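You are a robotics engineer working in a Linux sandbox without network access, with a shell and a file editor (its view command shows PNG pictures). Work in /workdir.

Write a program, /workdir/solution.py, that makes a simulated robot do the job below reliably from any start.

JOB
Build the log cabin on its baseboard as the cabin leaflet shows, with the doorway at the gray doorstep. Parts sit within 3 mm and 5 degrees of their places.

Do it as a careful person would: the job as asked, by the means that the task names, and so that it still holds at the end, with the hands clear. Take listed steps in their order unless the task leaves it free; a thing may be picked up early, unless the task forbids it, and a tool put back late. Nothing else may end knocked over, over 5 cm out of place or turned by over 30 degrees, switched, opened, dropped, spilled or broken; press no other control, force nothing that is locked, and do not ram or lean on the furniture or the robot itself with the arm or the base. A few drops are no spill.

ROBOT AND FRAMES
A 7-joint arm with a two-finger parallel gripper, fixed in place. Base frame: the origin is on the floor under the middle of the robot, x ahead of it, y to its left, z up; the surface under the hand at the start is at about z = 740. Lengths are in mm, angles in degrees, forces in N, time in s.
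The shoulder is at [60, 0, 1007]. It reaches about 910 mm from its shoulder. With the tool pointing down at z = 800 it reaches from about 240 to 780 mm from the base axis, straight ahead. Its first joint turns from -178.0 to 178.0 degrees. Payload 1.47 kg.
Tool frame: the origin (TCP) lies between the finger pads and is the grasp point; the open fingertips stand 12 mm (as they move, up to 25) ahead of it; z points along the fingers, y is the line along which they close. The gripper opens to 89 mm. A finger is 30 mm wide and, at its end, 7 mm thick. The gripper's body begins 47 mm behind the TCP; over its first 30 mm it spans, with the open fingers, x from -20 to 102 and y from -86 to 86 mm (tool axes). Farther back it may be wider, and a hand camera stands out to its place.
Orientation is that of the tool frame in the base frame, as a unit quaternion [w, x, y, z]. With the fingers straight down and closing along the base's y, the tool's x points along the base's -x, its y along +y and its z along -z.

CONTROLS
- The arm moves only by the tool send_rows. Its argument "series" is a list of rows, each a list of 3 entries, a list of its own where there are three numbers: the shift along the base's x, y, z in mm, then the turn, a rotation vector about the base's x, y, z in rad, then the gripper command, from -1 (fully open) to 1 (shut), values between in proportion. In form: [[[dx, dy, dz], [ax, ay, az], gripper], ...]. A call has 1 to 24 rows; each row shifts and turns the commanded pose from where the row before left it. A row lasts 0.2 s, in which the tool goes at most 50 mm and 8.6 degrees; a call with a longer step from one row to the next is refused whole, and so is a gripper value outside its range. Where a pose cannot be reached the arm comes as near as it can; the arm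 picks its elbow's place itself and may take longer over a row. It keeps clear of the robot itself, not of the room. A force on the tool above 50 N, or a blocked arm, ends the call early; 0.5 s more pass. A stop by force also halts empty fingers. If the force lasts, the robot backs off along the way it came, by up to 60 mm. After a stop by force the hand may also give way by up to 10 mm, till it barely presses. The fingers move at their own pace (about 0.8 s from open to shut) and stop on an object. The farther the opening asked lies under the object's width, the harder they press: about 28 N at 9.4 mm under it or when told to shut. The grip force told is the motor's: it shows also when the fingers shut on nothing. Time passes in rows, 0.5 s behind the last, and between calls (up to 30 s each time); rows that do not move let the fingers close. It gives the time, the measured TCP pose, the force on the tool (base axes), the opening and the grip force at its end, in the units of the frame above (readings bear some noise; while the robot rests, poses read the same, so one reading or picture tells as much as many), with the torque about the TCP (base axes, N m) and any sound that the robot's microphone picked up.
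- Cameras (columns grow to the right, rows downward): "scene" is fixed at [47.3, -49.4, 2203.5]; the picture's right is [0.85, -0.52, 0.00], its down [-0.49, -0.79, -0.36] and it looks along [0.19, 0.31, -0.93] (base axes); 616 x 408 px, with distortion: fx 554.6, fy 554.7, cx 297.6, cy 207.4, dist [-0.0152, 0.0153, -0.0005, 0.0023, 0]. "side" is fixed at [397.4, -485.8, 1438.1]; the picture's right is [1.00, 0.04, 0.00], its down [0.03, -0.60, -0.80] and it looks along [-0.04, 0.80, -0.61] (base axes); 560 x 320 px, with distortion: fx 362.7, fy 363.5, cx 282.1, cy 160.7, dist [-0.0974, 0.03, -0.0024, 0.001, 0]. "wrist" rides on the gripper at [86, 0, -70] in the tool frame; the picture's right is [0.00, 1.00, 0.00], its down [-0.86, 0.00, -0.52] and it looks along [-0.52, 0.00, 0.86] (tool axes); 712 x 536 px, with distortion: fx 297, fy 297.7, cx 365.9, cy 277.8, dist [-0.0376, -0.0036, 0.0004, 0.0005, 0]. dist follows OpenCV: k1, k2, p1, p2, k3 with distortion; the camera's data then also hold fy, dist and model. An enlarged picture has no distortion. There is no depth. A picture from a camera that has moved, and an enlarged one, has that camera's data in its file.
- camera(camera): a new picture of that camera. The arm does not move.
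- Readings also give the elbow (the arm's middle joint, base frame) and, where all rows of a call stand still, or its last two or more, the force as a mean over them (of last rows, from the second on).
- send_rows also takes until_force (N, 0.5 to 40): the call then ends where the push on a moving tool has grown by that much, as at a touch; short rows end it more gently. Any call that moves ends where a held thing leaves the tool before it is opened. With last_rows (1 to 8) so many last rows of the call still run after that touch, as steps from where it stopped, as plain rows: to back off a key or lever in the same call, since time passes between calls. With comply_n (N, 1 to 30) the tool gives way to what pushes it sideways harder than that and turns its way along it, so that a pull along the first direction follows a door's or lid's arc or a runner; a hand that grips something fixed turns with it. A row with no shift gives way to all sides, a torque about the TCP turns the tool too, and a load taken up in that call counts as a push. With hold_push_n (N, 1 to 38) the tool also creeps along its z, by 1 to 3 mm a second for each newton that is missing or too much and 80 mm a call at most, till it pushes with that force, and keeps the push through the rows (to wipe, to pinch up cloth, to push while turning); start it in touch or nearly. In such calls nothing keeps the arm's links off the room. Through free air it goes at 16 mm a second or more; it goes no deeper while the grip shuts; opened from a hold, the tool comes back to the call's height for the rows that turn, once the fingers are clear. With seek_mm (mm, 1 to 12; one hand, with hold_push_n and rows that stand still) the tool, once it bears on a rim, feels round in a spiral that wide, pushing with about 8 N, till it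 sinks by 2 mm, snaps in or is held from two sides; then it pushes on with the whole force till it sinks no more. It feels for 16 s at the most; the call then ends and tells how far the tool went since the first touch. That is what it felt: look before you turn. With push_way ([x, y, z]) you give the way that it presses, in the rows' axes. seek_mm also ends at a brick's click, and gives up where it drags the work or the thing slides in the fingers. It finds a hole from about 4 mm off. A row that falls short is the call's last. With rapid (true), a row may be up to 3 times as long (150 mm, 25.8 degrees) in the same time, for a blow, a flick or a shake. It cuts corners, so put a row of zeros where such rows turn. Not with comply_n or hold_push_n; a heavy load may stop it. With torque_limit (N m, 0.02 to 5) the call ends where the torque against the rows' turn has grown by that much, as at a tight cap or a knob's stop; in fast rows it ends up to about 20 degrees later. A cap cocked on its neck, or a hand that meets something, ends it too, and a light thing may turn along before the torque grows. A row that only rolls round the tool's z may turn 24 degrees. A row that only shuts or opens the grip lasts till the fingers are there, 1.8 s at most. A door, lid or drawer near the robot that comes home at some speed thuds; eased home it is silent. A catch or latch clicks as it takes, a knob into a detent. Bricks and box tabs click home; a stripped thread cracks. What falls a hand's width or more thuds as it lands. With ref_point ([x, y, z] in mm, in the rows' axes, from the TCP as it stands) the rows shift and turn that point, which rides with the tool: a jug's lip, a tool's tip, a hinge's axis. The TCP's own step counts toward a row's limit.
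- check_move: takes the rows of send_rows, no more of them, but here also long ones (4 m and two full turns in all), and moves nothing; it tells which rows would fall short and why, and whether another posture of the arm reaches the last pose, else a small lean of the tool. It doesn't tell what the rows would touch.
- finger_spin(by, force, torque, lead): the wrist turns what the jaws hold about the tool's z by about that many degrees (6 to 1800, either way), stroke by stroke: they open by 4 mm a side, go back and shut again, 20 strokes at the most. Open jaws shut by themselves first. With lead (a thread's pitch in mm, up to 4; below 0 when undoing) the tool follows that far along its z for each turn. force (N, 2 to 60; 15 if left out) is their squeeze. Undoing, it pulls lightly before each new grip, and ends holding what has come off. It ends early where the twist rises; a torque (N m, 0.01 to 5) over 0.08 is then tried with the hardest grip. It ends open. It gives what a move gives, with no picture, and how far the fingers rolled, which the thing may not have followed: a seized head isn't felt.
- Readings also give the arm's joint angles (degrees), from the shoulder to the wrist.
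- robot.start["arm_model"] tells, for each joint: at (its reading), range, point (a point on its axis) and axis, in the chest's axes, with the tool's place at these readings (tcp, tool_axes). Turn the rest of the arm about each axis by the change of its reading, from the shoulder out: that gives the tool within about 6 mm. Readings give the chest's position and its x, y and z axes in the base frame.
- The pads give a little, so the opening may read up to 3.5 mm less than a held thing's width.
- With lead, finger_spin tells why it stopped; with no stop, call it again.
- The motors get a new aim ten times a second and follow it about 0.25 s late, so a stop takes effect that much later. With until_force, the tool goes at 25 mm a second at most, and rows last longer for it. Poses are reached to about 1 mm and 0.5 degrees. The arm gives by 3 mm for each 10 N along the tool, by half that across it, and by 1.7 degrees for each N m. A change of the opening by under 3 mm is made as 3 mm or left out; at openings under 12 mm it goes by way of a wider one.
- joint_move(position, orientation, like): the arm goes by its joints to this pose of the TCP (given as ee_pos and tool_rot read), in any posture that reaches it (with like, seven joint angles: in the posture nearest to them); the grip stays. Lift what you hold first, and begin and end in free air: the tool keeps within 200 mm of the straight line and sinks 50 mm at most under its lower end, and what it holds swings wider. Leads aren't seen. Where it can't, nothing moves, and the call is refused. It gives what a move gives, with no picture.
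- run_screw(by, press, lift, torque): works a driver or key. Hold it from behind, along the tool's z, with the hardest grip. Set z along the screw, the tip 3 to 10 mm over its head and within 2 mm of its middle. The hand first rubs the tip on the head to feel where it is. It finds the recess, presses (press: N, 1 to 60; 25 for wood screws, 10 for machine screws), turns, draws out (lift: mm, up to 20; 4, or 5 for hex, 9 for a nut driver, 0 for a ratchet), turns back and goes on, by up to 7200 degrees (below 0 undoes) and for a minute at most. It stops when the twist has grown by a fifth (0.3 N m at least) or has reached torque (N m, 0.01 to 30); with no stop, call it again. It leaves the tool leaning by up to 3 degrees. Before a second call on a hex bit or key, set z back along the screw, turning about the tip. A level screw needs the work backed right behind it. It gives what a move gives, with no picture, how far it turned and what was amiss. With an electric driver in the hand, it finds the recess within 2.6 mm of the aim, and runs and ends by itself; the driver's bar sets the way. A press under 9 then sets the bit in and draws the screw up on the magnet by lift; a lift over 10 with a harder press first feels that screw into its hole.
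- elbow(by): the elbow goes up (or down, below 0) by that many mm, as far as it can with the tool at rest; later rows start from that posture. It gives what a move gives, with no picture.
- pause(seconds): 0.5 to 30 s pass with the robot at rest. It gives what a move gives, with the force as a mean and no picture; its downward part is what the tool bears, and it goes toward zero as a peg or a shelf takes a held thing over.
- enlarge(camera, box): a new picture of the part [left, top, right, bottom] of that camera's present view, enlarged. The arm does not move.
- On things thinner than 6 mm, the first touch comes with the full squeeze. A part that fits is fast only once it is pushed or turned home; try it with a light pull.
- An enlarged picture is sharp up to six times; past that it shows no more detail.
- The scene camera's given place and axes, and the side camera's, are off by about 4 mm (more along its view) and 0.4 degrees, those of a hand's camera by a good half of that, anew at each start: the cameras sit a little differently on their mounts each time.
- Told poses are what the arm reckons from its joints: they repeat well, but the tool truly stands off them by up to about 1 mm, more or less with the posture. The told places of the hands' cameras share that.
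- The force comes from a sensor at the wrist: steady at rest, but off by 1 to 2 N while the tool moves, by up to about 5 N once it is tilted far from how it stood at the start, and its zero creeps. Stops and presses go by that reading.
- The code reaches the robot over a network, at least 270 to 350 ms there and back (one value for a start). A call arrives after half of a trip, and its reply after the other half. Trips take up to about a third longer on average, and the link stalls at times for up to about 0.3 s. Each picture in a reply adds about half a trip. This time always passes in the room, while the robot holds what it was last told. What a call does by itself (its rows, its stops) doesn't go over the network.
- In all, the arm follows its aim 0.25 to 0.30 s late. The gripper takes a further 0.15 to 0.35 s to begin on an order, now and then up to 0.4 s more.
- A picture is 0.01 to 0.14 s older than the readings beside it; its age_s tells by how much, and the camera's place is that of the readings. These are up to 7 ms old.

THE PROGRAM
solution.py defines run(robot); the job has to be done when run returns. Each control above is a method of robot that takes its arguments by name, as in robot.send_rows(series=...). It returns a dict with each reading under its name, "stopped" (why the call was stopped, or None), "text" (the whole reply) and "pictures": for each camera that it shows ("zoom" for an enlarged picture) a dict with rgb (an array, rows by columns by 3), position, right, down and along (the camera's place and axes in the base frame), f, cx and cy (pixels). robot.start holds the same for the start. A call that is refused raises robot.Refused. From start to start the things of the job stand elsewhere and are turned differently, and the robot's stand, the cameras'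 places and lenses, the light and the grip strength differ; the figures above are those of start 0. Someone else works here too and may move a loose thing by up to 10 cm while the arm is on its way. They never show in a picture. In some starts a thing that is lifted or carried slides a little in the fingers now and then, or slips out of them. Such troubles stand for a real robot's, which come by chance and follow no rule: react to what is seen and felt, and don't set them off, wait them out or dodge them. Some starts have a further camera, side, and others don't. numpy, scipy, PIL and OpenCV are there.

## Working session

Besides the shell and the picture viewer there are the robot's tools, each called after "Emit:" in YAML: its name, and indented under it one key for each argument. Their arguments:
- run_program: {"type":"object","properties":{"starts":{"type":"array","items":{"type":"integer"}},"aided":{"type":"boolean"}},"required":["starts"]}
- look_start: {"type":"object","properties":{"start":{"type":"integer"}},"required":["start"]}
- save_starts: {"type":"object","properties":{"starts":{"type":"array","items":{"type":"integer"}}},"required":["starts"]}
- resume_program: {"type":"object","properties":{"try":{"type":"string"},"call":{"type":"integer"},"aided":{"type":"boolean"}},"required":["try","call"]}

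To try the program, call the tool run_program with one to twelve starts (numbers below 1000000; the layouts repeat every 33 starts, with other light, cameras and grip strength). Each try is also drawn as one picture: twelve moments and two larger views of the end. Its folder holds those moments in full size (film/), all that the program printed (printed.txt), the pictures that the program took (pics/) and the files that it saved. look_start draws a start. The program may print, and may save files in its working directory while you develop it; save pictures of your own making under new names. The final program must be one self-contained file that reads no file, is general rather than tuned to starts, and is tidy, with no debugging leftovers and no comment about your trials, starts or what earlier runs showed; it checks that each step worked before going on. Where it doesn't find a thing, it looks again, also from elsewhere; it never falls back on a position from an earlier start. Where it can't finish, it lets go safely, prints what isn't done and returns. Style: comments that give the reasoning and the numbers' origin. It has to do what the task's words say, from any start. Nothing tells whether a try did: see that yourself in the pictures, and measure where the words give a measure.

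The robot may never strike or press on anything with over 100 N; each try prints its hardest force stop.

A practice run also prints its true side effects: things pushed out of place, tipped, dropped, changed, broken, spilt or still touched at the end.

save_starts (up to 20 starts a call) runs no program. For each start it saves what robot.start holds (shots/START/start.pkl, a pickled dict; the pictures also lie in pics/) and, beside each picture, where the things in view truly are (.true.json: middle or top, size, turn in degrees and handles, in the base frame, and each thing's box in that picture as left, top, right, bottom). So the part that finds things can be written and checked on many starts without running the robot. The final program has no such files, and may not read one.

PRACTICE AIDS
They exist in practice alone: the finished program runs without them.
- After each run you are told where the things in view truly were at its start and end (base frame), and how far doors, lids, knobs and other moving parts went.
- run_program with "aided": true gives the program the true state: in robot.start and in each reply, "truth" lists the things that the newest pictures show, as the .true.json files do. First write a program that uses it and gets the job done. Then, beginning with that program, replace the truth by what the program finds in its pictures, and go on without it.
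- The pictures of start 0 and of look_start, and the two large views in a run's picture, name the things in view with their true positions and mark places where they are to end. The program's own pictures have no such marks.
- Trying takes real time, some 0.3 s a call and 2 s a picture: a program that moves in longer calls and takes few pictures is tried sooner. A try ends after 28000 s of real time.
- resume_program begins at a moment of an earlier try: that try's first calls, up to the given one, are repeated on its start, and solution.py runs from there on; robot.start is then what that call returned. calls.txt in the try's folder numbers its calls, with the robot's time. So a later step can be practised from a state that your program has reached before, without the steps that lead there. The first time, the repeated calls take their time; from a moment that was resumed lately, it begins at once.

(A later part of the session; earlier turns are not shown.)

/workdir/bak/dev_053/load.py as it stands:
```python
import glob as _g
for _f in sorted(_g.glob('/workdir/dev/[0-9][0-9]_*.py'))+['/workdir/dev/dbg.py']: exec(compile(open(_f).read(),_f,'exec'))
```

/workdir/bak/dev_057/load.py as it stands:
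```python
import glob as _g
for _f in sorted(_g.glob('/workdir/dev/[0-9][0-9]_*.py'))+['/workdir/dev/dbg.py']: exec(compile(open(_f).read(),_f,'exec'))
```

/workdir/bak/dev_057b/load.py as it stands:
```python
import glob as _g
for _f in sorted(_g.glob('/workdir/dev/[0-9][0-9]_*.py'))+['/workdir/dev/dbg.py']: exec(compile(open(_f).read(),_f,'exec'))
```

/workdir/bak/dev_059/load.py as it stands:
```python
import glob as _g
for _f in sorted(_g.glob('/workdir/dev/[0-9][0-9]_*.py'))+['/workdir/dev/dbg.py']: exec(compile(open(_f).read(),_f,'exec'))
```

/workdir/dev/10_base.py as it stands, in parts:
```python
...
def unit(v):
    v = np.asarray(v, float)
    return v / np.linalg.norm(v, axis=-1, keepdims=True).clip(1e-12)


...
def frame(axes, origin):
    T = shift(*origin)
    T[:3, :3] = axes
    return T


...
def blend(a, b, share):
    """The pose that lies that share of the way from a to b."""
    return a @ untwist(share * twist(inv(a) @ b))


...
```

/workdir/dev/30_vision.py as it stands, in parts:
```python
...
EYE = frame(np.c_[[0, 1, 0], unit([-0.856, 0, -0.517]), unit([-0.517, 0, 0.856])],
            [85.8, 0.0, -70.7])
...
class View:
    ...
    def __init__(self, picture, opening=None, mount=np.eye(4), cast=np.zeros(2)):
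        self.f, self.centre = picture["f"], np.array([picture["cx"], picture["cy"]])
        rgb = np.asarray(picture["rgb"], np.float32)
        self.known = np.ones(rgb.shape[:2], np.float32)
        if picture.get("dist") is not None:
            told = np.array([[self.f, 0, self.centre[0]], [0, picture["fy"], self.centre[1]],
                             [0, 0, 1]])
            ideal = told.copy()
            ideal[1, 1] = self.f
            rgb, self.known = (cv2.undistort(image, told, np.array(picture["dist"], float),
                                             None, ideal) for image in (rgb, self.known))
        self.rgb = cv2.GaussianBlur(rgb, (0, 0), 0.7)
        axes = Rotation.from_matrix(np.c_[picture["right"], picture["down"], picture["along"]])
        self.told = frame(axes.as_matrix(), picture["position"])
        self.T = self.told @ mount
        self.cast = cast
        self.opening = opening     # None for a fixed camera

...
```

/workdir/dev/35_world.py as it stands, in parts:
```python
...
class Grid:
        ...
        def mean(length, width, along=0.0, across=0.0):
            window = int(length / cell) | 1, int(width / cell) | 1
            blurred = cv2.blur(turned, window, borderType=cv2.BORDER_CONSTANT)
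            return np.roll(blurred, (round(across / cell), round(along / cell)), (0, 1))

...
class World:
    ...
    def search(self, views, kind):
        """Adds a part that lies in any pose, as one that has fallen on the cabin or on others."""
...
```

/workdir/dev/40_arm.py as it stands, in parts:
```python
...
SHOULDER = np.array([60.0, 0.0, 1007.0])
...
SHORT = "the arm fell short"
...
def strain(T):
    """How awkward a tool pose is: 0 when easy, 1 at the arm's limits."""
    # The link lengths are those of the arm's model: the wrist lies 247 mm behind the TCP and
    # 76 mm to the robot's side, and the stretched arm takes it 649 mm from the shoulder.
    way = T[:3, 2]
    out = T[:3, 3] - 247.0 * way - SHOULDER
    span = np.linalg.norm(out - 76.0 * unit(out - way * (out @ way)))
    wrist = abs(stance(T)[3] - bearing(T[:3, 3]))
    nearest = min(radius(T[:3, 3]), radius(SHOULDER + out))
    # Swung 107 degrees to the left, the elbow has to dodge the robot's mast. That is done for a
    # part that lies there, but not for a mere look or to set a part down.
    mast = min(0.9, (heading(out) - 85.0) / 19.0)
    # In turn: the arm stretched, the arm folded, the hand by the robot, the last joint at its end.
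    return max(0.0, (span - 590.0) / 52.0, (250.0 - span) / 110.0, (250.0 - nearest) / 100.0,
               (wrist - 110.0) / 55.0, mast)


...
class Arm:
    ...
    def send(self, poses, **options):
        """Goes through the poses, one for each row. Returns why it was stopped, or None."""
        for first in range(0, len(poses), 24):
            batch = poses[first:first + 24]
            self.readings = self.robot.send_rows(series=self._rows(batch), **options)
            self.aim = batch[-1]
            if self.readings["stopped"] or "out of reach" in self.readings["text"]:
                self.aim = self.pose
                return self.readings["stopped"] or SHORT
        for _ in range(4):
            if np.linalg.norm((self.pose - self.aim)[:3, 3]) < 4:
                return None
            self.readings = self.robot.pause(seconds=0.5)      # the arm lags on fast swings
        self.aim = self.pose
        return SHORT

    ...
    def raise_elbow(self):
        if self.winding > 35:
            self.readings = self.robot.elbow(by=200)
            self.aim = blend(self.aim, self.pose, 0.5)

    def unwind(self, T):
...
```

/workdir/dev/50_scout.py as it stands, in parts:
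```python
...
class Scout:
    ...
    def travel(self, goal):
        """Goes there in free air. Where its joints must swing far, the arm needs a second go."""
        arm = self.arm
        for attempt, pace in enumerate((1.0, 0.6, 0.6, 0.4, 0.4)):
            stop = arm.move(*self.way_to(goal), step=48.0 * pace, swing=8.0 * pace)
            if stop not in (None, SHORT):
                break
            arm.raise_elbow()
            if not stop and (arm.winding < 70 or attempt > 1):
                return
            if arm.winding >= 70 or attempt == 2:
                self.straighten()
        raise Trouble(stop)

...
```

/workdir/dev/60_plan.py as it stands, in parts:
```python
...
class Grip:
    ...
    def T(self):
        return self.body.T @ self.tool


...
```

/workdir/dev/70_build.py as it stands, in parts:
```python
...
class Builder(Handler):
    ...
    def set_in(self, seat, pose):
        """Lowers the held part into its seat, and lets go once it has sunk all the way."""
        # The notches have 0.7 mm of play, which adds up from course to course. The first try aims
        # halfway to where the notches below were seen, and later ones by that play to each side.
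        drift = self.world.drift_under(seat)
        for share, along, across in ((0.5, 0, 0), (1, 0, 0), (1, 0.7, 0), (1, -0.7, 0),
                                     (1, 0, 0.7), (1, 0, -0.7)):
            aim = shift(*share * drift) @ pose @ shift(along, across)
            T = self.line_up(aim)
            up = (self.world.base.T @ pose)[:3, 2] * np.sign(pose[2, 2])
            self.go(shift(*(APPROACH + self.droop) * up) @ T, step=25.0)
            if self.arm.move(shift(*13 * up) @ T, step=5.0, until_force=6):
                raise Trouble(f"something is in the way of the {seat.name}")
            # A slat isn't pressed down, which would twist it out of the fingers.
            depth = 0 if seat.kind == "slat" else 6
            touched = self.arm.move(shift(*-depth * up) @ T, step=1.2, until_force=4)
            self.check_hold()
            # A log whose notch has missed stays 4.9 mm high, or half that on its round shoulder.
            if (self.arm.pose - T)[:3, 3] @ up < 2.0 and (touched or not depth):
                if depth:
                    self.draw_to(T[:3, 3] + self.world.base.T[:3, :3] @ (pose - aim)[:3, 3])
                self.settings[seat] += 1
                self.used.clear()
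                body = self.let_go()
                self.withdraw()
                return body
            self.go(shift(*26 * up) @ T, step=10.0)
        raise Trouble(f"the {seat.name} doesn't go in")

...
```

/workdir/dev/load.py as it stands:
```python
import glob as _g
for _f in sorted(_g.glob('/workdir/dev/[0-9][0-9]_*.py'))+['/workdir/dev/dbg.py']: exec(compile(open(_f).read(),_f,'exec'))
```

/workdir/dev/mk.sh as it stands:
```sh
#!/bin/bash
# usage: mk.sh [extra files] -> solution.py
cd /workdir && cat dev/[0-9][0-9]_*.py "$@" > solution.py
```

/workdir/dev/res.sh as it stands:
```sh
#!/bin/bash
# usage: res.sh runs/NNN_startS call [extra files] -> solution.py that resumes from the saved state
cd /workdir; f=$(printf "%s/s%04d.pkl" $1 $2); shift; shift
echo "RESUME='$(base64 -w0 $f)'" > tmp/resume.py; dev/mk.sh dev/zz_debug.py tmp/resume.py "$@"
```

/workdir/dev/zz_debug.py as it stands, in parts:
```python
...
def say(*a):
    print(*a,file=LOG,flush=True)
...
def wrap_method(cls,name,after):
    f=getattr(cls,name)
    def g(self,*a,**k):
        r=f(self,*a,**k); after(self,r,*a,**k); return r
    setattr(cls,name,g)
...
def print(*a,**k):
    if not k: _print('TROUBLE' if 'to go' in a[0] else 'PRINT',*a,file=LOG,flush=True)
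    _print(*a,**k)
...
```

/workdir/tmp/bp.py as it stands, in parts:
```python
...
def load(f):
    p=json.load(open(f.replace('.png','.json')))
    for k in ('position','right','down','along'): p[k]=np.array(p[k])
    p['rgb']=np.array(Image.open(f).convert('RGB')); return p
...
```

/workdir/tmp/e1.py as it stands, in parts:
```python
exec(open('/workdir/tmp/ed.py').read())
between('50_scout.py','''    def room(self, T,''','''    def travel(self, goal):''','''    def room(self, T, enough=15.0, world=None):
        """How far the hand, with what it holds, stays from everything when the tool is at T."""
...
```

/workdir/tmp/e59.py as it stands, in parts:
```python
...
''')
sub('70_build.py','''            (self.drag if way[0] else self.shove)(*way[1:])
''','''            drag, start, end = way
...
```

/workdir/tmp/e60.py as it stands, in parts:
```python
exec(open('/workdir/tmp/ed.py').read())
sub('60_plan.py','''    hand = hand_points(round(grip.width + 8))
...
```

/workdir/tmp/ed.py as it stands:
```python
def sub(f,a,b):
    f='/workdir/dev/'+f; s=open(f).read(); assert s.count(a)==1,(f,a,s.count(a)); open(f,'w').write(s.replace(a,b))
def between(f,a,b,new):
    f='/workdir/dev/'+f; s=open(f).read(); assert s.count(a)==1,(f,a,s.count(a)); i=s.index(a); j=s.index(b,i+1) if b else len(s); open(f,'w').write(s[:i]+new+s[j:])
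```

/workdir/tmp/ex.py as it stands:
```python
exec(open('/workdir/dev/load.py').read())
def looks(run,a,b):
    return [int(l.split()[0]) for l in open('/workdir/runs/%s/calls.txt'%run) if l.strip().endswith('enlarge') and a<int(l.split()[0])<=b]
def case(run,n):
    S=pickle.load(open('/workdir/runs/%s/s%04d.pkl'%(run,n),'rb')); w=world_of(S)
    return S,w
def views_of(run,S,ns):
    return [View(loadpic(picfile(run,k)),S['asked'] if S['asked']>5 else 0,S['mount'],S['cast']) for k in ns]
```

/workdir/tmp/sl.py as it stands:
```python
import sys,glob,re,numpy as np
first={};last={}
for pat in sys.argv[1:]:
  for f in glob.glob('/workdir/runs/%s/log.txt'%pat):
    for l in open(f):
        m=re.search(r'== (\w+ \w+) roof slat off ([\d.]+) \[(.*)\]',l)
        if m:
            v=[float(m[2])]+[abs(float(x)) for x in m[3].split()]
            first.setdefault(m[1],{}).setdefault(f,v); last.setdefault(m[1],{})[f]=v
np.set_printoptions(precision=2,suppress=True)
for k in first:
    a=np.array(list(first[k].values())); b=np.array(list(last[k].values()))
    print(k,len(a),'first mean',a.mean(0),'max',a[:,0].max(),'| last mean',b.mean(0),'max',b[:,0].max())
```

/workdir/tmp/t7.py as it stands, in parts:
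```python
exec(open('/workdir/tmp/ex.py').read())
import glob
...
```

```bash
cd /workdir; python3 tmp/sl.py "060_*"; grep -n -B25 -A12 "doesn't go in" runs/060_start135/log.txt | cut -c1-170; grep -n -B10 -A22 -m1 "fingers shut to 0" runs/060_start126/log.txt | cut -c1-170
```

```text
lower back 12 first mean [0.4  0.75 0.62 0.38 1.42 0.1  0.13] max 0.65 | last mean [0.48 0.78 0.84 0.32 1.86 0.1  0.14] max 0.64
lower front 12 first mean [0.34 0.54 0.3  0.37 1.38 0.12 0.21] max 0.51 | last mean [0.33 0.53 0.4  0.28 1.17 0.12 0.19] max 0.56
upper back 12 first mean [0.43 0.69 0.62 0.51 1.59 0.15 0.15] max 0.65 | last mean [0.44 0.66 0.57 0.7  1.58 0.16 0.18] max 0.64
upper front 12 first mean [0.45 0.57 0.72 0.43 1.78 0.23 0.36] max 0.76 | last mean [0.43 0.54 0.79 0.38 1.75 0.21 0.28] max 0.72
96-569  stock done: missing {} surplus {} []
97-569 fetch left gable of course 7
98-575 == back long log of course 6 off 0.36 [-1.  -0.1  0.3 -0.2  0.1  0.1] m 0.78 t 1021
99-581 == front long log of course 6 off 0.41 [-1.1  0.2  0.6 -0.3  0.   0. ] m 0.76 t 1029
100-581 fetch left gable of course 7
101-588  examine gable [520.7 297.3 773.9] yaw 134.6 pitch 0.0 roll 0.0 m 0.67
102-597  pick gable [520.7 297.2 773.9] yaw 134.5 pitch 0.0 roll 0.0 m 0.76 hold [30.  -0.  28.2] lean 0 open 26.4 -> 14.5
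103-600  line_up dhold [0.99, 0.1, -0.36, -0.02, -0.29, 0.05] m 0.76 dbase [0.38, -0.01, -0.01] m 0.73
104-   h 0.5 True
105-615 == left gable of course 7 off 0.23 [-0.5 -0.4 -0.2  0.1  0.1 -0. ] m 0.62 t 1088
106-615 fetch right gable of course 7
107-621  examine gable [567.7 327.7 773.8] yaw 114.6 pitch -0.0 roll 0.0 m 0.74
108-630  pick gable [567.3 328.3 773.8] yaw 114.7 pitch -0.0 roll 0.0 m 0.72 hold [ 0.  -0.  28.2] lean 0 open 26.4 -> 14.5
109-633  line_up dhold [0.14, 0.14, -0.46, 0.02, 0.43, -0.03] m 0.61 dbase [-0.54, -0.57, -0.04] m 0.60
110-   h 4.5 True
111-640  line_up dhold [0.04, 0.03, -0.31, 0.01, -0.15, -0.02] m 0.60 dbase [-0.16, 0.02, -0.02] m 0.60
112-   h 4.9 True
113-648  line_up dhold [-0.01, 0.0, -0.13, 0.01, -0.08, -0.01] m 0.61 dbase [-0.13, -0.05, 0.02] m 0.59
114-   h 5.2 True
115-655  line_up dhold [0.03, 0.02, -0.05, 0.01, -0.06, -0.01] m 0.60 dbase [-0.11, -0.04, 0.01] m 0.57
116-   h 5.2 True
117-662  line_up dhold [-0.02, -0.01, 0.07, 0.0, 0.04, -0.0] m 0.63 dbase [0.08, 0.04, 0.0] m 0.60
118-   h 5.0 True
119-669  line_up dhold [0.0, -0.02, -0.01, -0.0, 0.01, 0.02] m 0.63 dbase [0.03, 0.1, 0.02] m 0.63
120-   h 4.6 True
121:TROUBLE With 5 parts to go: the right gable of course 7 doesn't go in.
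122-683  put gable [397.1 337.7 765.4] yaw 44.8 pitch 0.0 roll -0.1 m 0.63
123-683 fetch right gable of course 7
124-689  examine gable [396.6 337.3 764.9] yaw 44.7 pitch -0.0 roll -0.0 m 0.80
125-698  pick gable [396.9 337.5 764.9] yaw 44.7 pitch -0.0 roll -0.0 m 0.67 hold [ 0.  -0.  28.2] lean 0 open 26.4 -> 14.5
126-701  line_up dhold [-0.15, 0.09, -0.46, 0.0, 0.25, 0.04] m 0.60 dbase [0.05, -0.15, -0.02] m 0.60
127-   h 4.5 True
128-708  line_up dhold [0.03, 0.02, -0.29, 0.01, -0.08, -0.04] m 0.59 dbase [0.12, -0.0, -0.02] m 0.60
129-   h 5.0 True
130-715  line_up dhold [0.01, 0.02, -0.16, 0.01, -0.07, -0.02] m 0.59 dbase [-0.01, -0.07, -0.0] m 0.60
131-   h 0.5 True
132-728 == right gable of course 7 off 0.21 [-0.6  0.2  0.2 -0.   0.  -0. ] m 0.64 t 1296
133-728 fetch lower back roof slat
73-466  pick door [289.5 662.4 759.3] yaw -136.6 pitch -0.0 roll 0.0 m 0.71 hold [ 8.   0.  17.7] lean 0 open 26.4 -> 14.4
74-469  line_up dhold [-0.91, 0.27, -0.42, 0.0, 0.62, 0.07] m 0.66 dbase [0.73, 0.54, -0.13] m 0.73
75-   h 0.2 True
76-483 == left doorway log of course 4 off 0.45 [-0.9  0.9 -0.4 -0.   0.6  0.3] m 0.75 t 858
77-483 fetch right doorway log of course 4
78-491  examine door [514.5  -4.3 747.7] yaw -52.2 pitch -0.0 roll 90.0 m 0.72
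79-500  pick door [515.2  -4.1 747.7] yaw -52.2 pitch -0.0 roll 90.0 m 0.66 hold [13.  -0.  20.3] lean 0 open 31.5 -> 19.7
80-507  put door [152.3 473.2 761.9] yaw 45.0 pitch -0.2 roll 90.0 m 0.66
81-507 fetch right doorway log of course 4
82-513  examine door [148.5 468.2 780.9] yaw -132.8 pitch 0.8 roll 11.5 m 0.39
83:TROUBLE With 11 parts to go: the fingers shut to 0 mm on the doorway log.
84-524 fetch right doorway log of course 4
85-531  examine door [147.8 466.8 783. ] yaw -133.1 pitch 1.3 roll 10.4 m 0.36
86-TROUBLE With 11 parts to go: the fingers shut to 0 mm on the doorway log.
87-541  stock: missing {} surplus {}
88-576  stock done: missing {} surplus {} []
89-576 fetch right doorway log of course 4
90-582  examine door [160.1 463.5 750.3] yaw 47.2 pitch -0.0 roll 0.0 m 0.70
91-591  pick door [160.5 463.3 750.3] yaw 47.2 pitch -0.0 roll 0.0 m 0.71 hold [13.  -0.  25.7] lean 0 open 26.4 -> 14.4
92-595  line_up dhold [0.32, 0.33, -0.69, 0.0, 0.11, 0.08] m 0.68 dbase [-0.39, 0.28, -0.01] m 0.70
93-   h 0.4 True
94-607 == right doorway log of course 4 off 0.15 [-0.3  0.3 -0.1 -0.   0.4  0.3] m 0.75 t 1090
95-607 fetch left end log of course 5
96-614  examine end [  9.3 641.4 759.3] yaw 135.0 pitch -0.0 roll -0.0 m 0.62
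97-623  pick end [  9.2 641.8 759.3] yaw 135.0 pitch -0.0 roll -0.0 m 0.71 hold [ 0.   0.  17.7] lean 0 open 26.4 -> 14.4
98-627  line_up dhold [-0.51, 0.39, -0.04, -0.01, -0.35, -0.08] m 0.57 dbase [0.59, -0.22, 0.04] m 0.61
99-   h 0.3 True
100-641 == left end log of course 5 off 0.34 [-0.7  0.6  0.4 -0.1 -0.   0.1] m 0.72 t 1150
101-641 fetch right end log of course 5
102-647  examine end [ 40.8 673.2 759.3] yaw 135.0 pitch -0.0 roll 0.0 m 0.60
103-656  pick end [ 40.8 673.5 759.3] yaw 134.9 pitch 0.0 roll 0.0 m 0.70 hold [ 0.   0.  17.7] lean 0 open 26.4 -> 14.4
104-659  line_up dhold [-0.04, 0.32, 1.18, 0.01, -0.37, 0.1] m 0.64 dbase [-0.22, -0.55, -0.02] m 0.61
105-   h 1.6 True
```

```bash
cd /workdir; cat > tmp/t9.py <<'E'
import glob,re,collections,numpy as np
C=collections.defaultdict(collections.Counter); X=collections.defaultdict(list)
for f in sorted(glob.glob('/workdir/runs/0[56]*_start*/log.txt')):
    kind=None;n=0
    for l in open(f):
        m=re.search(r' pick (\w+) .* lean (\d+)',l)
        if m: kind=m[1]; n=0
        if l.startswith('   h '): n+=1
        if "doesn't go in" in l: C[kind]['fail']+=1; print(f[-20:-8],l.strip()[-50:])
        m=re.search(r'== .* off \S+ \[(.*?)\]',l)
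        if m and n: C[kind][n]+=1; X[kind].append([float(x) for x in m[1].split()]); n=0
for k in C: print(k,sorted(C[k].items(),key=str),np.mean(X[k],0).round(2),np.std(X[k],0).round(2))
E
python3 tmp/t9.py; for r in 041_start66 044_start85; do grep -n -B4 -A6 "near the robot" runs/$r/log.txt | cut -c1-200 | head -30; done; sed -n 655,675p runs/060_start88/calls.txt
```

```text
057_start142 s to go: the left gable of course 7 doesn't go in.
057_start142 s to go: the left gable of course 7 doesn't go in.
057_start142 s to go: the left gable of course 7 doesn't go in.
057_start142 s to go: the left gable of course 7 doesn't go in.
057_start142 s to go: the left gable of course 7 doesn't go in.
057_start142 s to go: the left gable of course 7 doesn't go in.
057_start142 s to go: the left gable of course 7 doesn't go in.
057_start142 s to go: the left gable of course 7 doesn't go in.
059_start151 o go: the right end log of course 5 doesn't go in.
060_start135  to go: the right gable of course 7 doesn't go in.
end [('fail', 1), (1, 472), (2, 31), (4, 1)] [-0.42 -0.06  0.13  0.02  0.03  0.01] [0.51 0.4  0.41 0.15 0.09 0.18]
long [(1, 297), (2, 35), (3, 5), (4, 2)] [ 0.   -0.27  0.29 -0.14  0.01  0.03] [0.56 0.59 0.37 0.24 0.13 0.17]
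door [(1, 293), (2, 38), (3, 4), (6, 1)] [-0.11  0.09  0.22 -0.    0.38  0.01] [0.63 0.54 0.34 0.06 0.26 0.23]
gable [('fail', 9), (1, 156), (2, 6), (3, 5), (5, 1)] [-0.31 -0.16 -0.16  0.01  0.07  0.  ] [0.48 0.46 0.37 0.06 0.09 0.2 ]
slat [(1, 333)] [0.13 0.28 0.18 1.21 0.02 0.02] [0.85 0.63 0.47 1.13 0.18 0.26]
143-   at [ -85.1  479.6 1044.4   44.6   16.3  -14.9] [121.1, -3.2, -5.6, 111.8, -23.2, 64.5, 79.8] [0.1, -0.2, -0.5]
144-   unwind 814 [117.2, 10.6, -11.7, 85.7, 2.2, 83.8, -1.3] [105.7, 10.5, 1.2, 85.5, -0.2, 83.9, 0.2] clock: 1436.8
145-ee_pos: [-92.9, 507.6, 1079.5]
146-tool_rot: [0.0,
147:   ! 815 send_rows stopped in row 15: the arm was blocked (arm near the robot's body); the commanded pose is now the measured one [0.1, -0.1, -1.4]
148:TROUBLE With 3 parts to go: stopped in row 15: the arm was blocked (arm near the robot's body); the commanded pose is now the measured one.
149-816  stock: missing {'slat': 1} surplus {}
150-853  stock done: missing {} surplus {} []
151-853 fetch lower front roof slat
152-860 == lower back roof slat off 0.39 [ 0.4  0.7 -0.8  1.4  0.1  0.1] m 0.75 t 1512
153-860 fetch lower front roof slat
154-867  examine slat [436.8 158.4 760.3] yaw 146.6 pitch 0.0 roll -0.0 m 0.50
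85-   h 0.0 True
86-494 == left end log of course 5 off 0.37 [-1.   0.1  0.5  0.   0.   0.3] m 0.72 t 878
87-494 fetch right end log of course 5
88-502  examine end [-98.8 729.6 751.4] yaw 44.2 pitch -0.0 roll -0.0 m 0.68
89:   ! 511 send_rows stopped in row 5: the arm was blocked (arm near the robot's body); the commanded pose is now the measured one [-0.3, 0.8, 0.9]
90:TROUBLE With 9 parts to go: stopped in row 5: the arm was blocked (arm near the robot's body); the commanded pose is now the measured one.
91-520  put end [174.5 462.3 750.9] yaw -44.6 pitch 0.2 roll -0.1 m 0.77
92-520 fetch right end log of course 5
93-527  examine end [173.3 462.4 751.4] yaw 135.2 pitch 0.0 roll -0.0 m 0.53
94-537  pick end [173.4 461.7 751.4] yaw 134.9 pitch 0.0 roll -0.0 m 0.63 hold [ 0.   0.  17.7] lean 0 open 34.4 -> 14.4
95-540  line_up dhold [-0.47, -1.25, -0.03, -0.01, 0.45, -0.22] m 0.64 dbase [-0.69, -0.12, 0.1] m 0.66
96-   h 0.4 True
655 1138.5 s send_rows
656 1140.0 s send_rows
657 1141.5 s send_rows
658 1145.4 s send_rows
659 1146.8 s pause
660 1147.1 s enlarge
661 1148.3 s send_rows
662 1149.6 s pause
663 1150.8 s send_rows
664 1152.1 s pause
665 1152.5 s enlarge
666 1153.7 s send_rows
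667 1155.0 s pause
668 1156.0 s send_rows
669 1157.3 s pause
670 1158.3 s send_rows
671 1159.6 s pause
672 1162.7 s send_rows
673 1163.9 s elbow
674 1165.2 s pause
675 1165.5 s enlarge
```

```bash
cd /workdir; cat > tmp/t10.py <<'E'
exec(open('/workdir/tmp/ex.py').read())
import glob,json
def span_of(T):
    way=T[:3,2]; out=T[:3,3]-247*way-SHOULDER
    return np.linalg.norm(out-76*unit(out-way*(out@way)))
print(open(glob.glob('runs/060_start88/pics/*_zoom.json')[0]).read()[:600])
for d in sorted(glob.glob('runs/060_start*')):
    sp=[]
    for f in glob.glob(d+'/pics/*_zoom.json'):
        j=json.load(open(f)); 
        try: T=frame(np.c_[j['right'],j['down'],j['along']],j['position'])
        except KeyError: continue
        sp.append((span_of(T@inv(EYE)),f.split('/')[-1]))
    sp.sort(); print(d[-3:],len(sp),[round(s) for s,_ in sp[:14]])
E
python3 tmp/t10.py; grep -n "EYE" dev/30_vision.py | head
```

```text
{"position": [430.9, -39.4, 1034.2], "right": [-0.2763, -0.9014, 0.3335], "down": [-0.8903, 0.3708, 0.2645], "along": [-0.3622, -0.2239, -0.9049], "f": 515.2, "cx": 393.6, "cy": 508.7, "age_s": 0.035}
106 150 [163, 166, 166, 169, 174, 175, 179, 179, 182, 185, 185, 186, 191, 194]
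110 169 [159, 159, 160, 160, 162, 163, 166, 173, 173, 177, 178, 182, 184, 187]
114 172 [160, 171, 176, 188, 207, 215, 219, 224, 230, 238, 239, 251, 254, 257]
126 207 [170, 181, 182, 186, 189, 221, 233, 241, 243, 243, 243, 247, 247, 248]
129 197 [157, 158, 167, 177, 188, 193, 204, 217, 242, 244, 245, 246, 250, 254]
135 176 [159, 168, 174, 179, 192, 194, 196, 204, 216, 232, 241, 242, 246, 246]
138 164 [160, 192, 196, 199, 213, 214, 216, 221, 229, 231, 235, 240, 250, 254]
139 180 [160, 165, 167, 167, 175, 177, 177, 178, 179, 181, 184, 184, 189, 194]
141 179 [162, 164, 167, 167, 173, 174, 175, 176, 180, 186, 186, 188, 189, 194]
142 168 [157, 161, 161, 163, 165, 177, 178, 180, 181, 182, 184, 185, 194, 201]
147 170 [160, 176, 188, 209, 215, 221, 223, 227, 241, 251, 252, 256, 268, 269]
t88 193 [157, 168, 169, 170, 172, 172, 172, 173, 178, 180, 181, 181, 186, 186]
4:EYE = frame(np.c_[[0, 1, 0], unit([-0.856, 0, -0.517]), unit([-0.517, 0, 0.856])],
72:        return self.told @ inv(EYE)
```

```bash
cd /workdir; cat > tmp/e61.py <<'E'
exec(open('/workdir/tmp/ed.py').read())
sub('40_arm.py','''            if self.readings["stopped"] or "out of reach" in self.readings["text"]:
                self.aim = self.pose
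                return self.readings["stopped"] or SHORT
''','''            stop = self.readings["stopped"]
            if stop or "out of reach" in self.readings["text"]:
                self.aim = self.pose
                # An arm that halts to keep clear of the robot only needs another posture.
                return stop if stop and "near the robot" not in stop else SHORT
''')
sub('40_arm.py','''        if self.winding > 35:
            self.readings = self.robot.elbow(by=200)
            self.aim = blend(self.aim, self.pose, 0.5)
''','''        self.readings = self.robot.elbow(by=200)
        self.aim = blend(self.aim, self.pose, 0.5)
''')
sub('50_scout.py','''            arm.raise_elbow()
''','''            if stop or arm.winding > 35:
                arm.raise_elbow()
''')
sub('70_build.py','''                                     (1, 0, 0.7), (1, 0, -0.7)):''','''                                     (1, 0, 0.7), (1, 0, -0.7), (1, 1.4, 0), (1, -1.4, 0)):''')
E
python3 tmp/e61.py; grep -n "raise_elbow" dev/*.py; cat > tmp/tj.py <<'E'
def a_j(self,v,*a):
    r=self.arm.readings; say('   look',self.robot.n,r['joint angles'],r['elbow'])
wrap_method(Scout,'shot',a_j)
wrap_method(Arm,'raise_elbow',lambda s,r:say('   elbow',s.robot.n,s.readings['joint angles'],s.readings['elbow']))
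E
dev/res.sh runs/060_start88 616 tmp/tj.py
```

```text
dev/40_arm.py:164:    def raise_elbow(self):
dev/50_scout.py:97:                arm.raise_elbow()
```

Emit:
resume_program:
  try: "runs/060_start88"
  call: 616

```text
start 88: the program ran to its end; ended at 1578 s after 299 calls; force stops 0; side effects: none; picture: runs/061_start88/film.png
truly, at the start (base frame, mm): cabin baseboard middle [424.0, -43.0, 755.0], turned -95.0 degrees; end wall log middle [255.0, 419.0, 759.0], turned -118.0 degrees; end wall log middle [241.0, 207.0, 759.0], turned 115.0 degrees; doorway log middle [410.0, 163.0, 759.0], turned 0.0 degrees; doorway log middle [512.0, 133.0, 759.0], turned 18.0 degrees; long wall log middle [396.0, 314.0, 759.0], turned -90.0 degrees; end wall log middle [306.0, 347.0, 759.0], turned -90.0 degrees; end wall log middle [305.0, 201.0, 759.0], turned -90.0 degrees; doorway log middle [308.0, -503.0, 747.0], turned 172.0 degrees; doorway log middle [416.0, -497.0, 755.0], turned 29.0 degrees; long wall log middle [441.0, 313.0, 759.0], turned -90.0 degrees; end wall log middle [351.0, 347.0, 759.0], turned -90.0 degrees; end wall log middle [350.0, 201.0, 759.0], turned -90.0 degrees; long wall log middle [486.0, 313.0, 759.0], turned -90.0 degrees; long wall log middle [531.0, 312.0, 759.0], turned -90.0 degrees; cabin gable middle [480.0, -288.0, 775.0], turned -89.0 degrees
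truly, at the end (base frame, mm): cabin baseboard middle [424.0, -43.0, 755.0], turned -95.0 degrees; end wall log middle [438.0, 32.0, 809.0], turned 175.0 degrees; end wall log middle [425.0, -119.0, 809.0], turned -5.0 degrees; doorway log middle [399.0, 17.0, 780.0], turned -94.0 degrees; doorway log middle [389.0, -98.0, 780.0], turned 85.0 degrees; long wall log middle [469.0, -47.0, 780.0], turned -95.0 degrees; end wall log middle [439.0, 33.0, 790.0], turned 175.0 degrees; end wall log middle [439.0, 32.0, 771.0], turned 175.0 degrees; doorway log middle [389.0, -97.0, 800.0], turned 85.0 degrees; doorway log middle [399.0, 17.0, 800.0], turned -95.0 degrees; long wall log middle [469.0, -46.0, 800.0], turned -95.0 degrees; end wall log middle [425.0, -119.0, 790.0], turned 175.0 degrees; end wall log middle [426.0, -120.0, 771.0], turned 175.0 degrees; long wall log middle [470.0, -47.0, 819.0], turned -95.0 degrees; long wall log middle [394.0, -40.0, 819.0], turned -95.0 degrees; cabin gable middle [438.0, 32.0, 845.0], turned -5.0 degrees
```

```bash
cd /workdir; grep -v "line_up" runs/061_start88/log.txt | cut -c1-170 | head -90
```

```text
616 fetch back long log of course 6
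   elbow 618 [23.1, -24.6, 23.1, 156.1, -15.4, 22.5, 20.7] [-20.0, -12.0, 1294.0]
   look 620 [23.0, -24.6, 23.1, 156.1, -15.2, 22.6, 20.6] [-20.0, -12.0, 1294.0]
   look 623 [23.4, 14.1, 4.3, 99.0, 10.1, 73.9, -9.8] [171.0, 51.9, 1278.1]
623  examine long [485.5 312.  759. ] yaw 89.5 pitch 0.0 roll 0.0 m 0.63
   look 627 [26.7, 22.4, 11.0, 112.4, -5.5, 45.7, -48.7] [198.1, 81.1, 1258.0]
632  pick long [485.6 312.4 759. ] yaw 89.5 pitch 0.0 roll 0.0 m 0.56 hold [-7.   0.  17.7] lean 0 open 26.4 -> 14.3
   look 635 [1.7, 0.4, -7.0, 126.7, 0.1, 53.0, -90.5] [113.9, -5.0, 1300.0]
   h 6.8 True
   look 642 [1.5, 0.2, -6.9, 127.1, 0.1, 52.8, -90.6] [113.1, -4.9, 1299.9]
   h 3.0 True
   look 649 [1.4, -0.1, -6.8, 127.4, 0.3, 52.5, -90.6] [112.1, -5.1, 1300.2]
   h 1.9 True
   look 659 [-19.6, -66.1, -4.3, 170.2, 17.0, 50.3, -21.5] [-174.1, 79.1, 1174.1]
   look 662 [-20.0, -5.3, 13.4, 110.5, 0.7, 83.5, -0.4] [85.9, 3.1, 1303.0]
662 == back long log of course 6 off 0.13 [ 0.1  0.3 -0.1 -0.6  0.2 -0. ] m 0.74 t 1151
662 fetch front long log of course 6
   elbow 664 [2.0, -19.9, 40.2, 151.0, -5.7, 18.9, 12.7] [-3.0, 32.0, 1295.9]
   look 666 [1.9, -19.9, 40.3, 151.0, -5.6, 18.9, 12.6] [-3.0, 32.0, 1295.9]
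   look 669 [2.7, 24.1, 28.6, 88.0, -1.0, 76.5, -1.4] [220.0, 33.0, 1255.7]
669  examine long [530.3 311.9 758.9] yaw 89.5 pitch -0.0 roll 0.0 m 0.62
   look 673 [6.0, 32.3, 32.4, 102.6, -21.5, 51.0, -41.3] [250.1, 48.0, 1231.0]
678  pick long [530.5 312.3 758.9] yaw 89.5 pitch -0.0 roll 0.0 m 0.51 hold [-7.   0.  17.7] lean 0 open 26.4 -> 14.3
   look 681 [-21.0, -31.8, 15.0, 155.3, 9.5, 55.9, -99.0] [-38.8, 53.1, 1283.1]
   h 0.6 True
   look 690 [-38.2, -23.3, 26.9, 125.2, 8.6, 84.4, -8.9] [18.0, 64.2, 1295.0]
   look 693 [-20.0, -63.2, -14.8, 161.1, 8.7, 69.1, -20.5] [-168.9, 68.9, 1184.0]
693 == front long log of course 6 off 0.21 [-0.5 -0.   0.3  0.1 -0.1 -0. ] m 0.72 t 1204
693 fetch left gable of course 7
   look 696 [-17.7, -25.6, -26.4, 159.9, 11.8, 18.6, -17.8] [-27.0, 3.1, 1292.0]
   look 699 [-20.1, 9.2, -6.3, 108.0, -9.9, 69.8, 10.0] [150.1, -39.0, 1288.1]
699  examine gable [ 478.8 -288.7  774.8] yaw 91.0 pitch 0.0 roll -0.0 m 0.64
   look 703 [-22.7, 17.7, -12.3, 117.6, 4.9, 45.4, 51.0] [183.0, -64.0, 1271.1]
708  pick gable [ 479.  -288.8  774.8] yaw 90.9 pitch 0.0 roll -0.0 m 0.73 hold [-0.  -0.  28.2] lean 0 open 26.4 -> 14.3
   look 711 [3.3, -12.9, 6.8, 137.3, 1.9, 55.6, 13.9] [45.1, 5.0, 1303.9]
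   h 0.6 True
   look 721 [6.7, -33.7, 17.9, 142.1, -11.4, 68.8, 17.4] [-61.9, 2.1, 1278.1]
   look 724 [6.9, -45.6, -23.2, 151.7, 6.5, 62.3, -14.7] [-111.9, -41.9, 1247.0]
724 == left gable of course 7 off 0.20 [-0.5 -0.1 -0.2 -0.   0.1 -0.1] m 0.61 t 1256
724 fetch right gable of course 7
   elbow 726 [5.4, 4.8, -55.1, 129.1, 42.0, 34.2, -38.0] [118.2, -37.9, 1295.9]
   look 728 [5.4, 4.8, -55.1, 129.1, 42.0, 34.2, -38.0] [118.2, -37.9, 1295.9]
   elbow 730 [-20.3, 26.4, -12.3, 86.5, -10.5, 70.8, 9.3] [220.9, -71.9, 1247.1]
   look 732 [-20.2, 26.5, -12.4, 86.5, -10.4, 70.8, 9.3] [222.0, -71.9, 1246.0]
732  examine gable [ 534.8 -400.7  774.8] yaw 103.9 pitch 0.0 roll -0.0 m 0.66
   look 736 [-29.4, 37.7, -13.9, 86.7, 9.9, 56.8, 30.1] [244.9, -118.9, 1208.0]
741  pick gable [ 535.  -401.   774.8] yaw 104.0 pitch 0.0 roll -0.0 m 0.71 hold [-0.  -0.  28.2] lean 0 open 26.4 -> 14.3
   look 744 [-19.2, -11.4, -4.1, 135.7, -0.9, 56.0, -17.8] [52.8, -0.9, 1305.0]
   h 1.4 True
   look 753 [-14.4, -44.5, 18.2, 152.3, -11.1, 61.7, 18.7] [-100.1, 58.0, 1250.9]
   look 756 [-12.9, -32.3, -22.7, 139.9, 8.2, 68.8, -13.6] [-56.9, 6.0, 1280.8]
756 == right gable of course 7 off 0.29 [-0.8 -0.  -0.4 -0.   0.  -0. ] m 0.59 t 1309
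756 fetch lower back roof slat
   look 759 [-27.8, -22.6, -8.5, 139.1, -19.8, 70.1, 26.7] [-0.9, 23.0, 1297.9]
   elbow 761 [-26.1, -92.4, -55.5, 165.7, -48.6, 74.6, 22.4] [-223.1, 90.0, 1024.0]
   look 763 [-26.1, -92.4, -55.5, 165.7, -48.6, 74.6, 22.4] [-223.1, 90.0, 1024.0]
763  examine slat [ 256.4 -307.6  760.2] yaw 91.0 pitch 0.0 roll -0.0 m 0.53
   elbow 766 [10.2, -11.9, -69.6, 146.6, -17.7, 39.1, 44.1] [27.0, -56.0, 1296.9]
   look 768 [10.3, -12.0, -69.8, 146.5, -17.8, 39.1, 44.1] [27.0, -56.0, 1296.9]
773  pick slat [ 256.  -308.2  760.2] yaw 91.0 pitch 0.0 roll -0.0 m 0.75 hold [-12.   0.  21.] lean 0 open 52.6 -> 32.9
   look 776 [20.3, 14.8, -34.8, 103.9, 4.4, 86.9, 78.8] [179.9, 12.0, 1279.0]
   h 0.1 False
   look 785 [22.7, -4.3, -27.5, 102.9, -2.3, 89.8, 2.4] [92.3, -12.9, 1303.0]
   look 788 [7.4, -71.7, -25.4, 163.8, -17.5, 55.6, 6.8] [-197.9, -56.0, 1144.0]
788 == lower back roof slat off 0.35 [-0.7  0.8 -0.1  1.2 -0.  -0. ] m 0.78 t 1364
788 fetch lower front roof slat
   look 792 [-0.7, -16.1, -30.4, 130.7, -23.0, 71.6, 26.6] [22.0, -25.8, 1301.1]
   elbow 794 [-25.3, -74.3, -51.8, 167.0, -40.1, 56.1, 14.6] [-204.9, 79.0, 1117.8]
   look 796 [-25.3, -74.3, -51.8, 167.0, -40.1, 56.1, 14.6] [-204.9, 79.0, 1117.8]
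796  examine slat [ 313.3 -306.5  760.2] yaw 91.0 pitch 0.0 roll -0.0 m 0.57
   elbow 799 [28.5, 6.4, -79.6, 140.7, 10.3, 38.6, 29.9] [120.9, -25.0, 1297.0]
   unwind 801 [1.5, 20.1, -65.5, 85.3, 18.1, 86.1, -12.2] [-50.0, 10.4, -1.9, 85.5, 0.6, 84.1, -0.5] clock: 1387.7
ee_pos: [389.5, -414.4, 1080.6]
tool_rot: [-0.
   look 804 [-47.2, 1.5, -4.1, 140.3, -0.3, 38.5, 38.2] [97.9, -45.9, 1299.0]
809  pick slat [ 313.  -306.8  760.2] yaw 90.9 pitch -0.0 roll -0.0 m 0.74 hold [-12.   0.  21.] lean 0 open 44.6 -> 32.9
   look 812 [-21.5, -45.1, 5.2, 165.7, 13.4, 37.6, 69.1] [-97.2, 67.0, 1251.0]
   h 0.1 False
   look 821 [-1.9, -69.1, -24.9, 154.7, -5.7, 74.6, -3.9] [-197.1, -14.0, 1156.0]
   look 824 [9.5, -21.1, -12.7, 119.0, -4.6, 90.6, 5.4] [5.1, -20.9, 1299.0]
824 == lower front roof slat off 0.29 [ 0.6 -0.1  0.5  1.4  0.1 -0.1] m 0.77 t 1430
824 fetch upper back roof slat
   look 827 [-5.8, -5.8, -24.4, 122.0, -16.0, 70.2, 18.4] [76.0, -23.1, 1303.0]
   elbow 829 [-23.7, -55.9, -43.8, 166.0, -25.5, 40.2, 5.1] [-157.0, 55.9, 1203.0]
   look 831 [-23.7, -55.9, -43.8, 166.0, -25.5, 40.2, 5.1] [-157.0, 55.9, 1203.0]
831  examine slat [ 370.1 -305.7  760.2] yaw 91.0 pitch 0.0 roll -0.0 m 0.59
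   elbow 834 [-2.2, 10.1, -43.6, 132.4, 10.4, 40.8, 35.6] [147.9, -40.1, 1288.8]
   look 836 [-2.2, 10.1, -43.6, 132.4, 10.4, 40.8, 35.6] [147.9, -40.1, 1288.8]
841  pick slat [ 370.2 -305.9  760.2] yaw 90.8 pitch 0.0 roll -0.0 m 0.74 hold [-12.   0.  21.] lean 0 open 44.6 -> 33.2
   look 844 [14.5, 3.6, -26.6, 112.4, -1.2, 84.2, 83.0] [129.1, -6.1, 1297.0]
```

```bash
cd /workdir; cat > tmp/t11.py <<'E'
exec(open('/workdir/tmp/ex.py').read())
import glob,json,re
def back_of(T):
    way=T[:3,2]; out=T[:3,3]-247*way-SHOULDER
    w=out-76*unit(out-way*(out@way)); span=np.linalg.norm(w)
    a=math.acos(np.clip((303**2+span**2-346**2)/(2*303*span),-1,1))
    return -303*math.cos(math.asin(w[2]/span)+a),span
def tool(f):
    j=json.load(open(f)); return frame(np.c_[j['right'],j['down'],j['along']],j['position'])@inv(EYE)
L=[l for l in open('runs/061_start88/log.txt') if l.startswith('   look')]
F=sorted(glob.glob('runs/061_start88/pics/*_zoom.json'),key=lambda f:int(f.split('/')[-1].split('_')[0]))[-len(L):]
for l,f in zip(L,F):
    j,e=[json.loads(x) for x in re.findall(r'\[.*?\]',l)]
    b,s=back_of(tool(f))
    if b>130: print('back %.0f span %.0f'%(b,s),j,e)
for d in sorted(glob.glob('runs/060_start*')):
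    sp=sorted((back_of(tool(f))[0] for f in glob.glob(d+'/pics/*_zoom.json')),reverse=True)
    print(d[-3:],[round(s) for s in sp[:14]])
E
python3 tmp/t11.py
```

```text
back 236 span 188 [-19.6, -66.1, -4.3, 170.2, 17.0, 50.3, -21.5] [-174.1, 79.1, 1174.1]
back 217 span 236 [-20.0, -63.2, -14.8, 161.1, 8.7, 69.1, -20.5] [-168.9, 68.9, 1184.0]
back 141 span 284 [6.9, -45.6, -23.2, 151.7, 6.5, 62.3, -14.7] [-111.9, -41.9, 1247.0]
back 144 span 280 [-14.4, -44.5, 18.2, 152.3, -11.1, 61.7, 18.7] [-100.1, 58.0, 1250.9]
back 195 span 193 [-26.1, -92.4, -55.5, 165.7, -48.6, 74.6, 22.4] [-223.1, 90.0, 1024.0]
back 234 span 221 [7.4, -71.7, -25.4, 163.8, -17.5, 55.6, 6.8] [-197.9, -56.0, 1144.0]
back 178 span 194 [-25.3, -74.3, -51.8, 167.0, -40.1, 56.1, 14.6] [-204.9, 79.0, 1117.8]
back 160 span 212 [-21.5, -45.1, 5.2, 165.7, 13.4, 37.6, 69.1] [-97.2, 67.0, 1251.0]
back 216 span 270 [-1.9, -69.1, -24.9, 154.7, -5.7, 74.6, -3.9] [-197.1, -14.0, 1156.0]
back 147 span 207 [-23.7, -55.9, -43.8, 166.0, -25.5, 40.2, 5.1] [-157.0, 55.9, 1203.0]
back 234 span 260 [11.3, -70.0, -21.6, 156.1, -16.4, 66.3, 10.4] [-190.1, -69.1, 1152.9]
back 136 span 245 [-23.9, -39.6, 8.5, 159.2, 15.8, 38.4, 68.3] [-71.1, 67.2, 1265.8]
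back 243 span 276 [1.6, -65.8, -3.8, 153.3, -6.4, 71.5, 7.1] [-185.9, -10.0, 1175.0]
back 233 span 217 [-4.1, -67.6, -17.1, 165.0, -2.8, 52.9, -5.3] [-191.9, 2.8, 1165.0]
back 220 span 263 [-5.2, -69.3, -23.4, 156.0, -3.7, 74.6, -6.3] [-198.0, 2.0, 1156.0]
back 231 span 255 [-2.3, -65.7, -14.1, 157.6, -3.5, 63.0, -1.6] [-186.0, -2.9, 1174.1]
back 228 span 230 [-10.2, -78.1, -28.2, 162.4, -2.6, 69.6, -11.8] [-217.0, 25.1, 1113.1]
106 [246, 240, 239, 238, 238, 237, 237, 237, 236, 234, 234, 232, 229, 228]
110 [243, 240, 239, 238, 236, 234, 233, 231, 231, 229, 223, 221, 215, 215]
114 [198, 197, 166, 146, 144, 122, 122, 120, 116, 104, 103, 95, 90, 85]
126 [199, 188, 166, 162, 149, 128, 126, 119, 110, 104, 104, 99, 98, 96]
129 [212, 208, 191, 189, 173, 165, 157, 156, 141, 137, 136, 114, 111, 109]
135 [247, 199, 191, 161, 160, 156, 155, 139, 136, 135, 131, 122, 114, 113]
138 [169, 167, 144, 144, 139, 139, 131, 113, 105, 104, 101, 88, 86, 70]
139 [246, 241, 241, 240, 239, 239, 238, 238, 235, 235, 232, 232, 230, 229]
141 [243, 241, 241, 240, 238, 234, 232, 231, 229, 228, 218, 217, 215, 214]
142 [237, 232, 230, 225, 221, 219, 202, 201, 200, 200, 191, 186, 184, 180]
147 [195, 163, 145, 145, 143, 122, 122, 120, 117, 103, 95, 90, 88, 82]
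t88 [242, 238, 238, 237, 237, 237, 236, 233, 233, 233, 232, 232, 232, 229]
```

```bash
cd /workdir; python3 - <<'E'
exec(open('/workdir/tmp/ed.py').read())
sub('40_arm.py','(250.0 - span) / 110.0','(260.0 - span) / 110.0')
E
awk 'length>100{print FILENAME": "FNR}' dev/[0-9][0-9]_*.py; cp -r dev bak/dev_062; dev/mk.sh dev/zz_debug.py; python3 -c "import ast;ast.parse(open('solution.py').read())"
```

```text
(no output)
```

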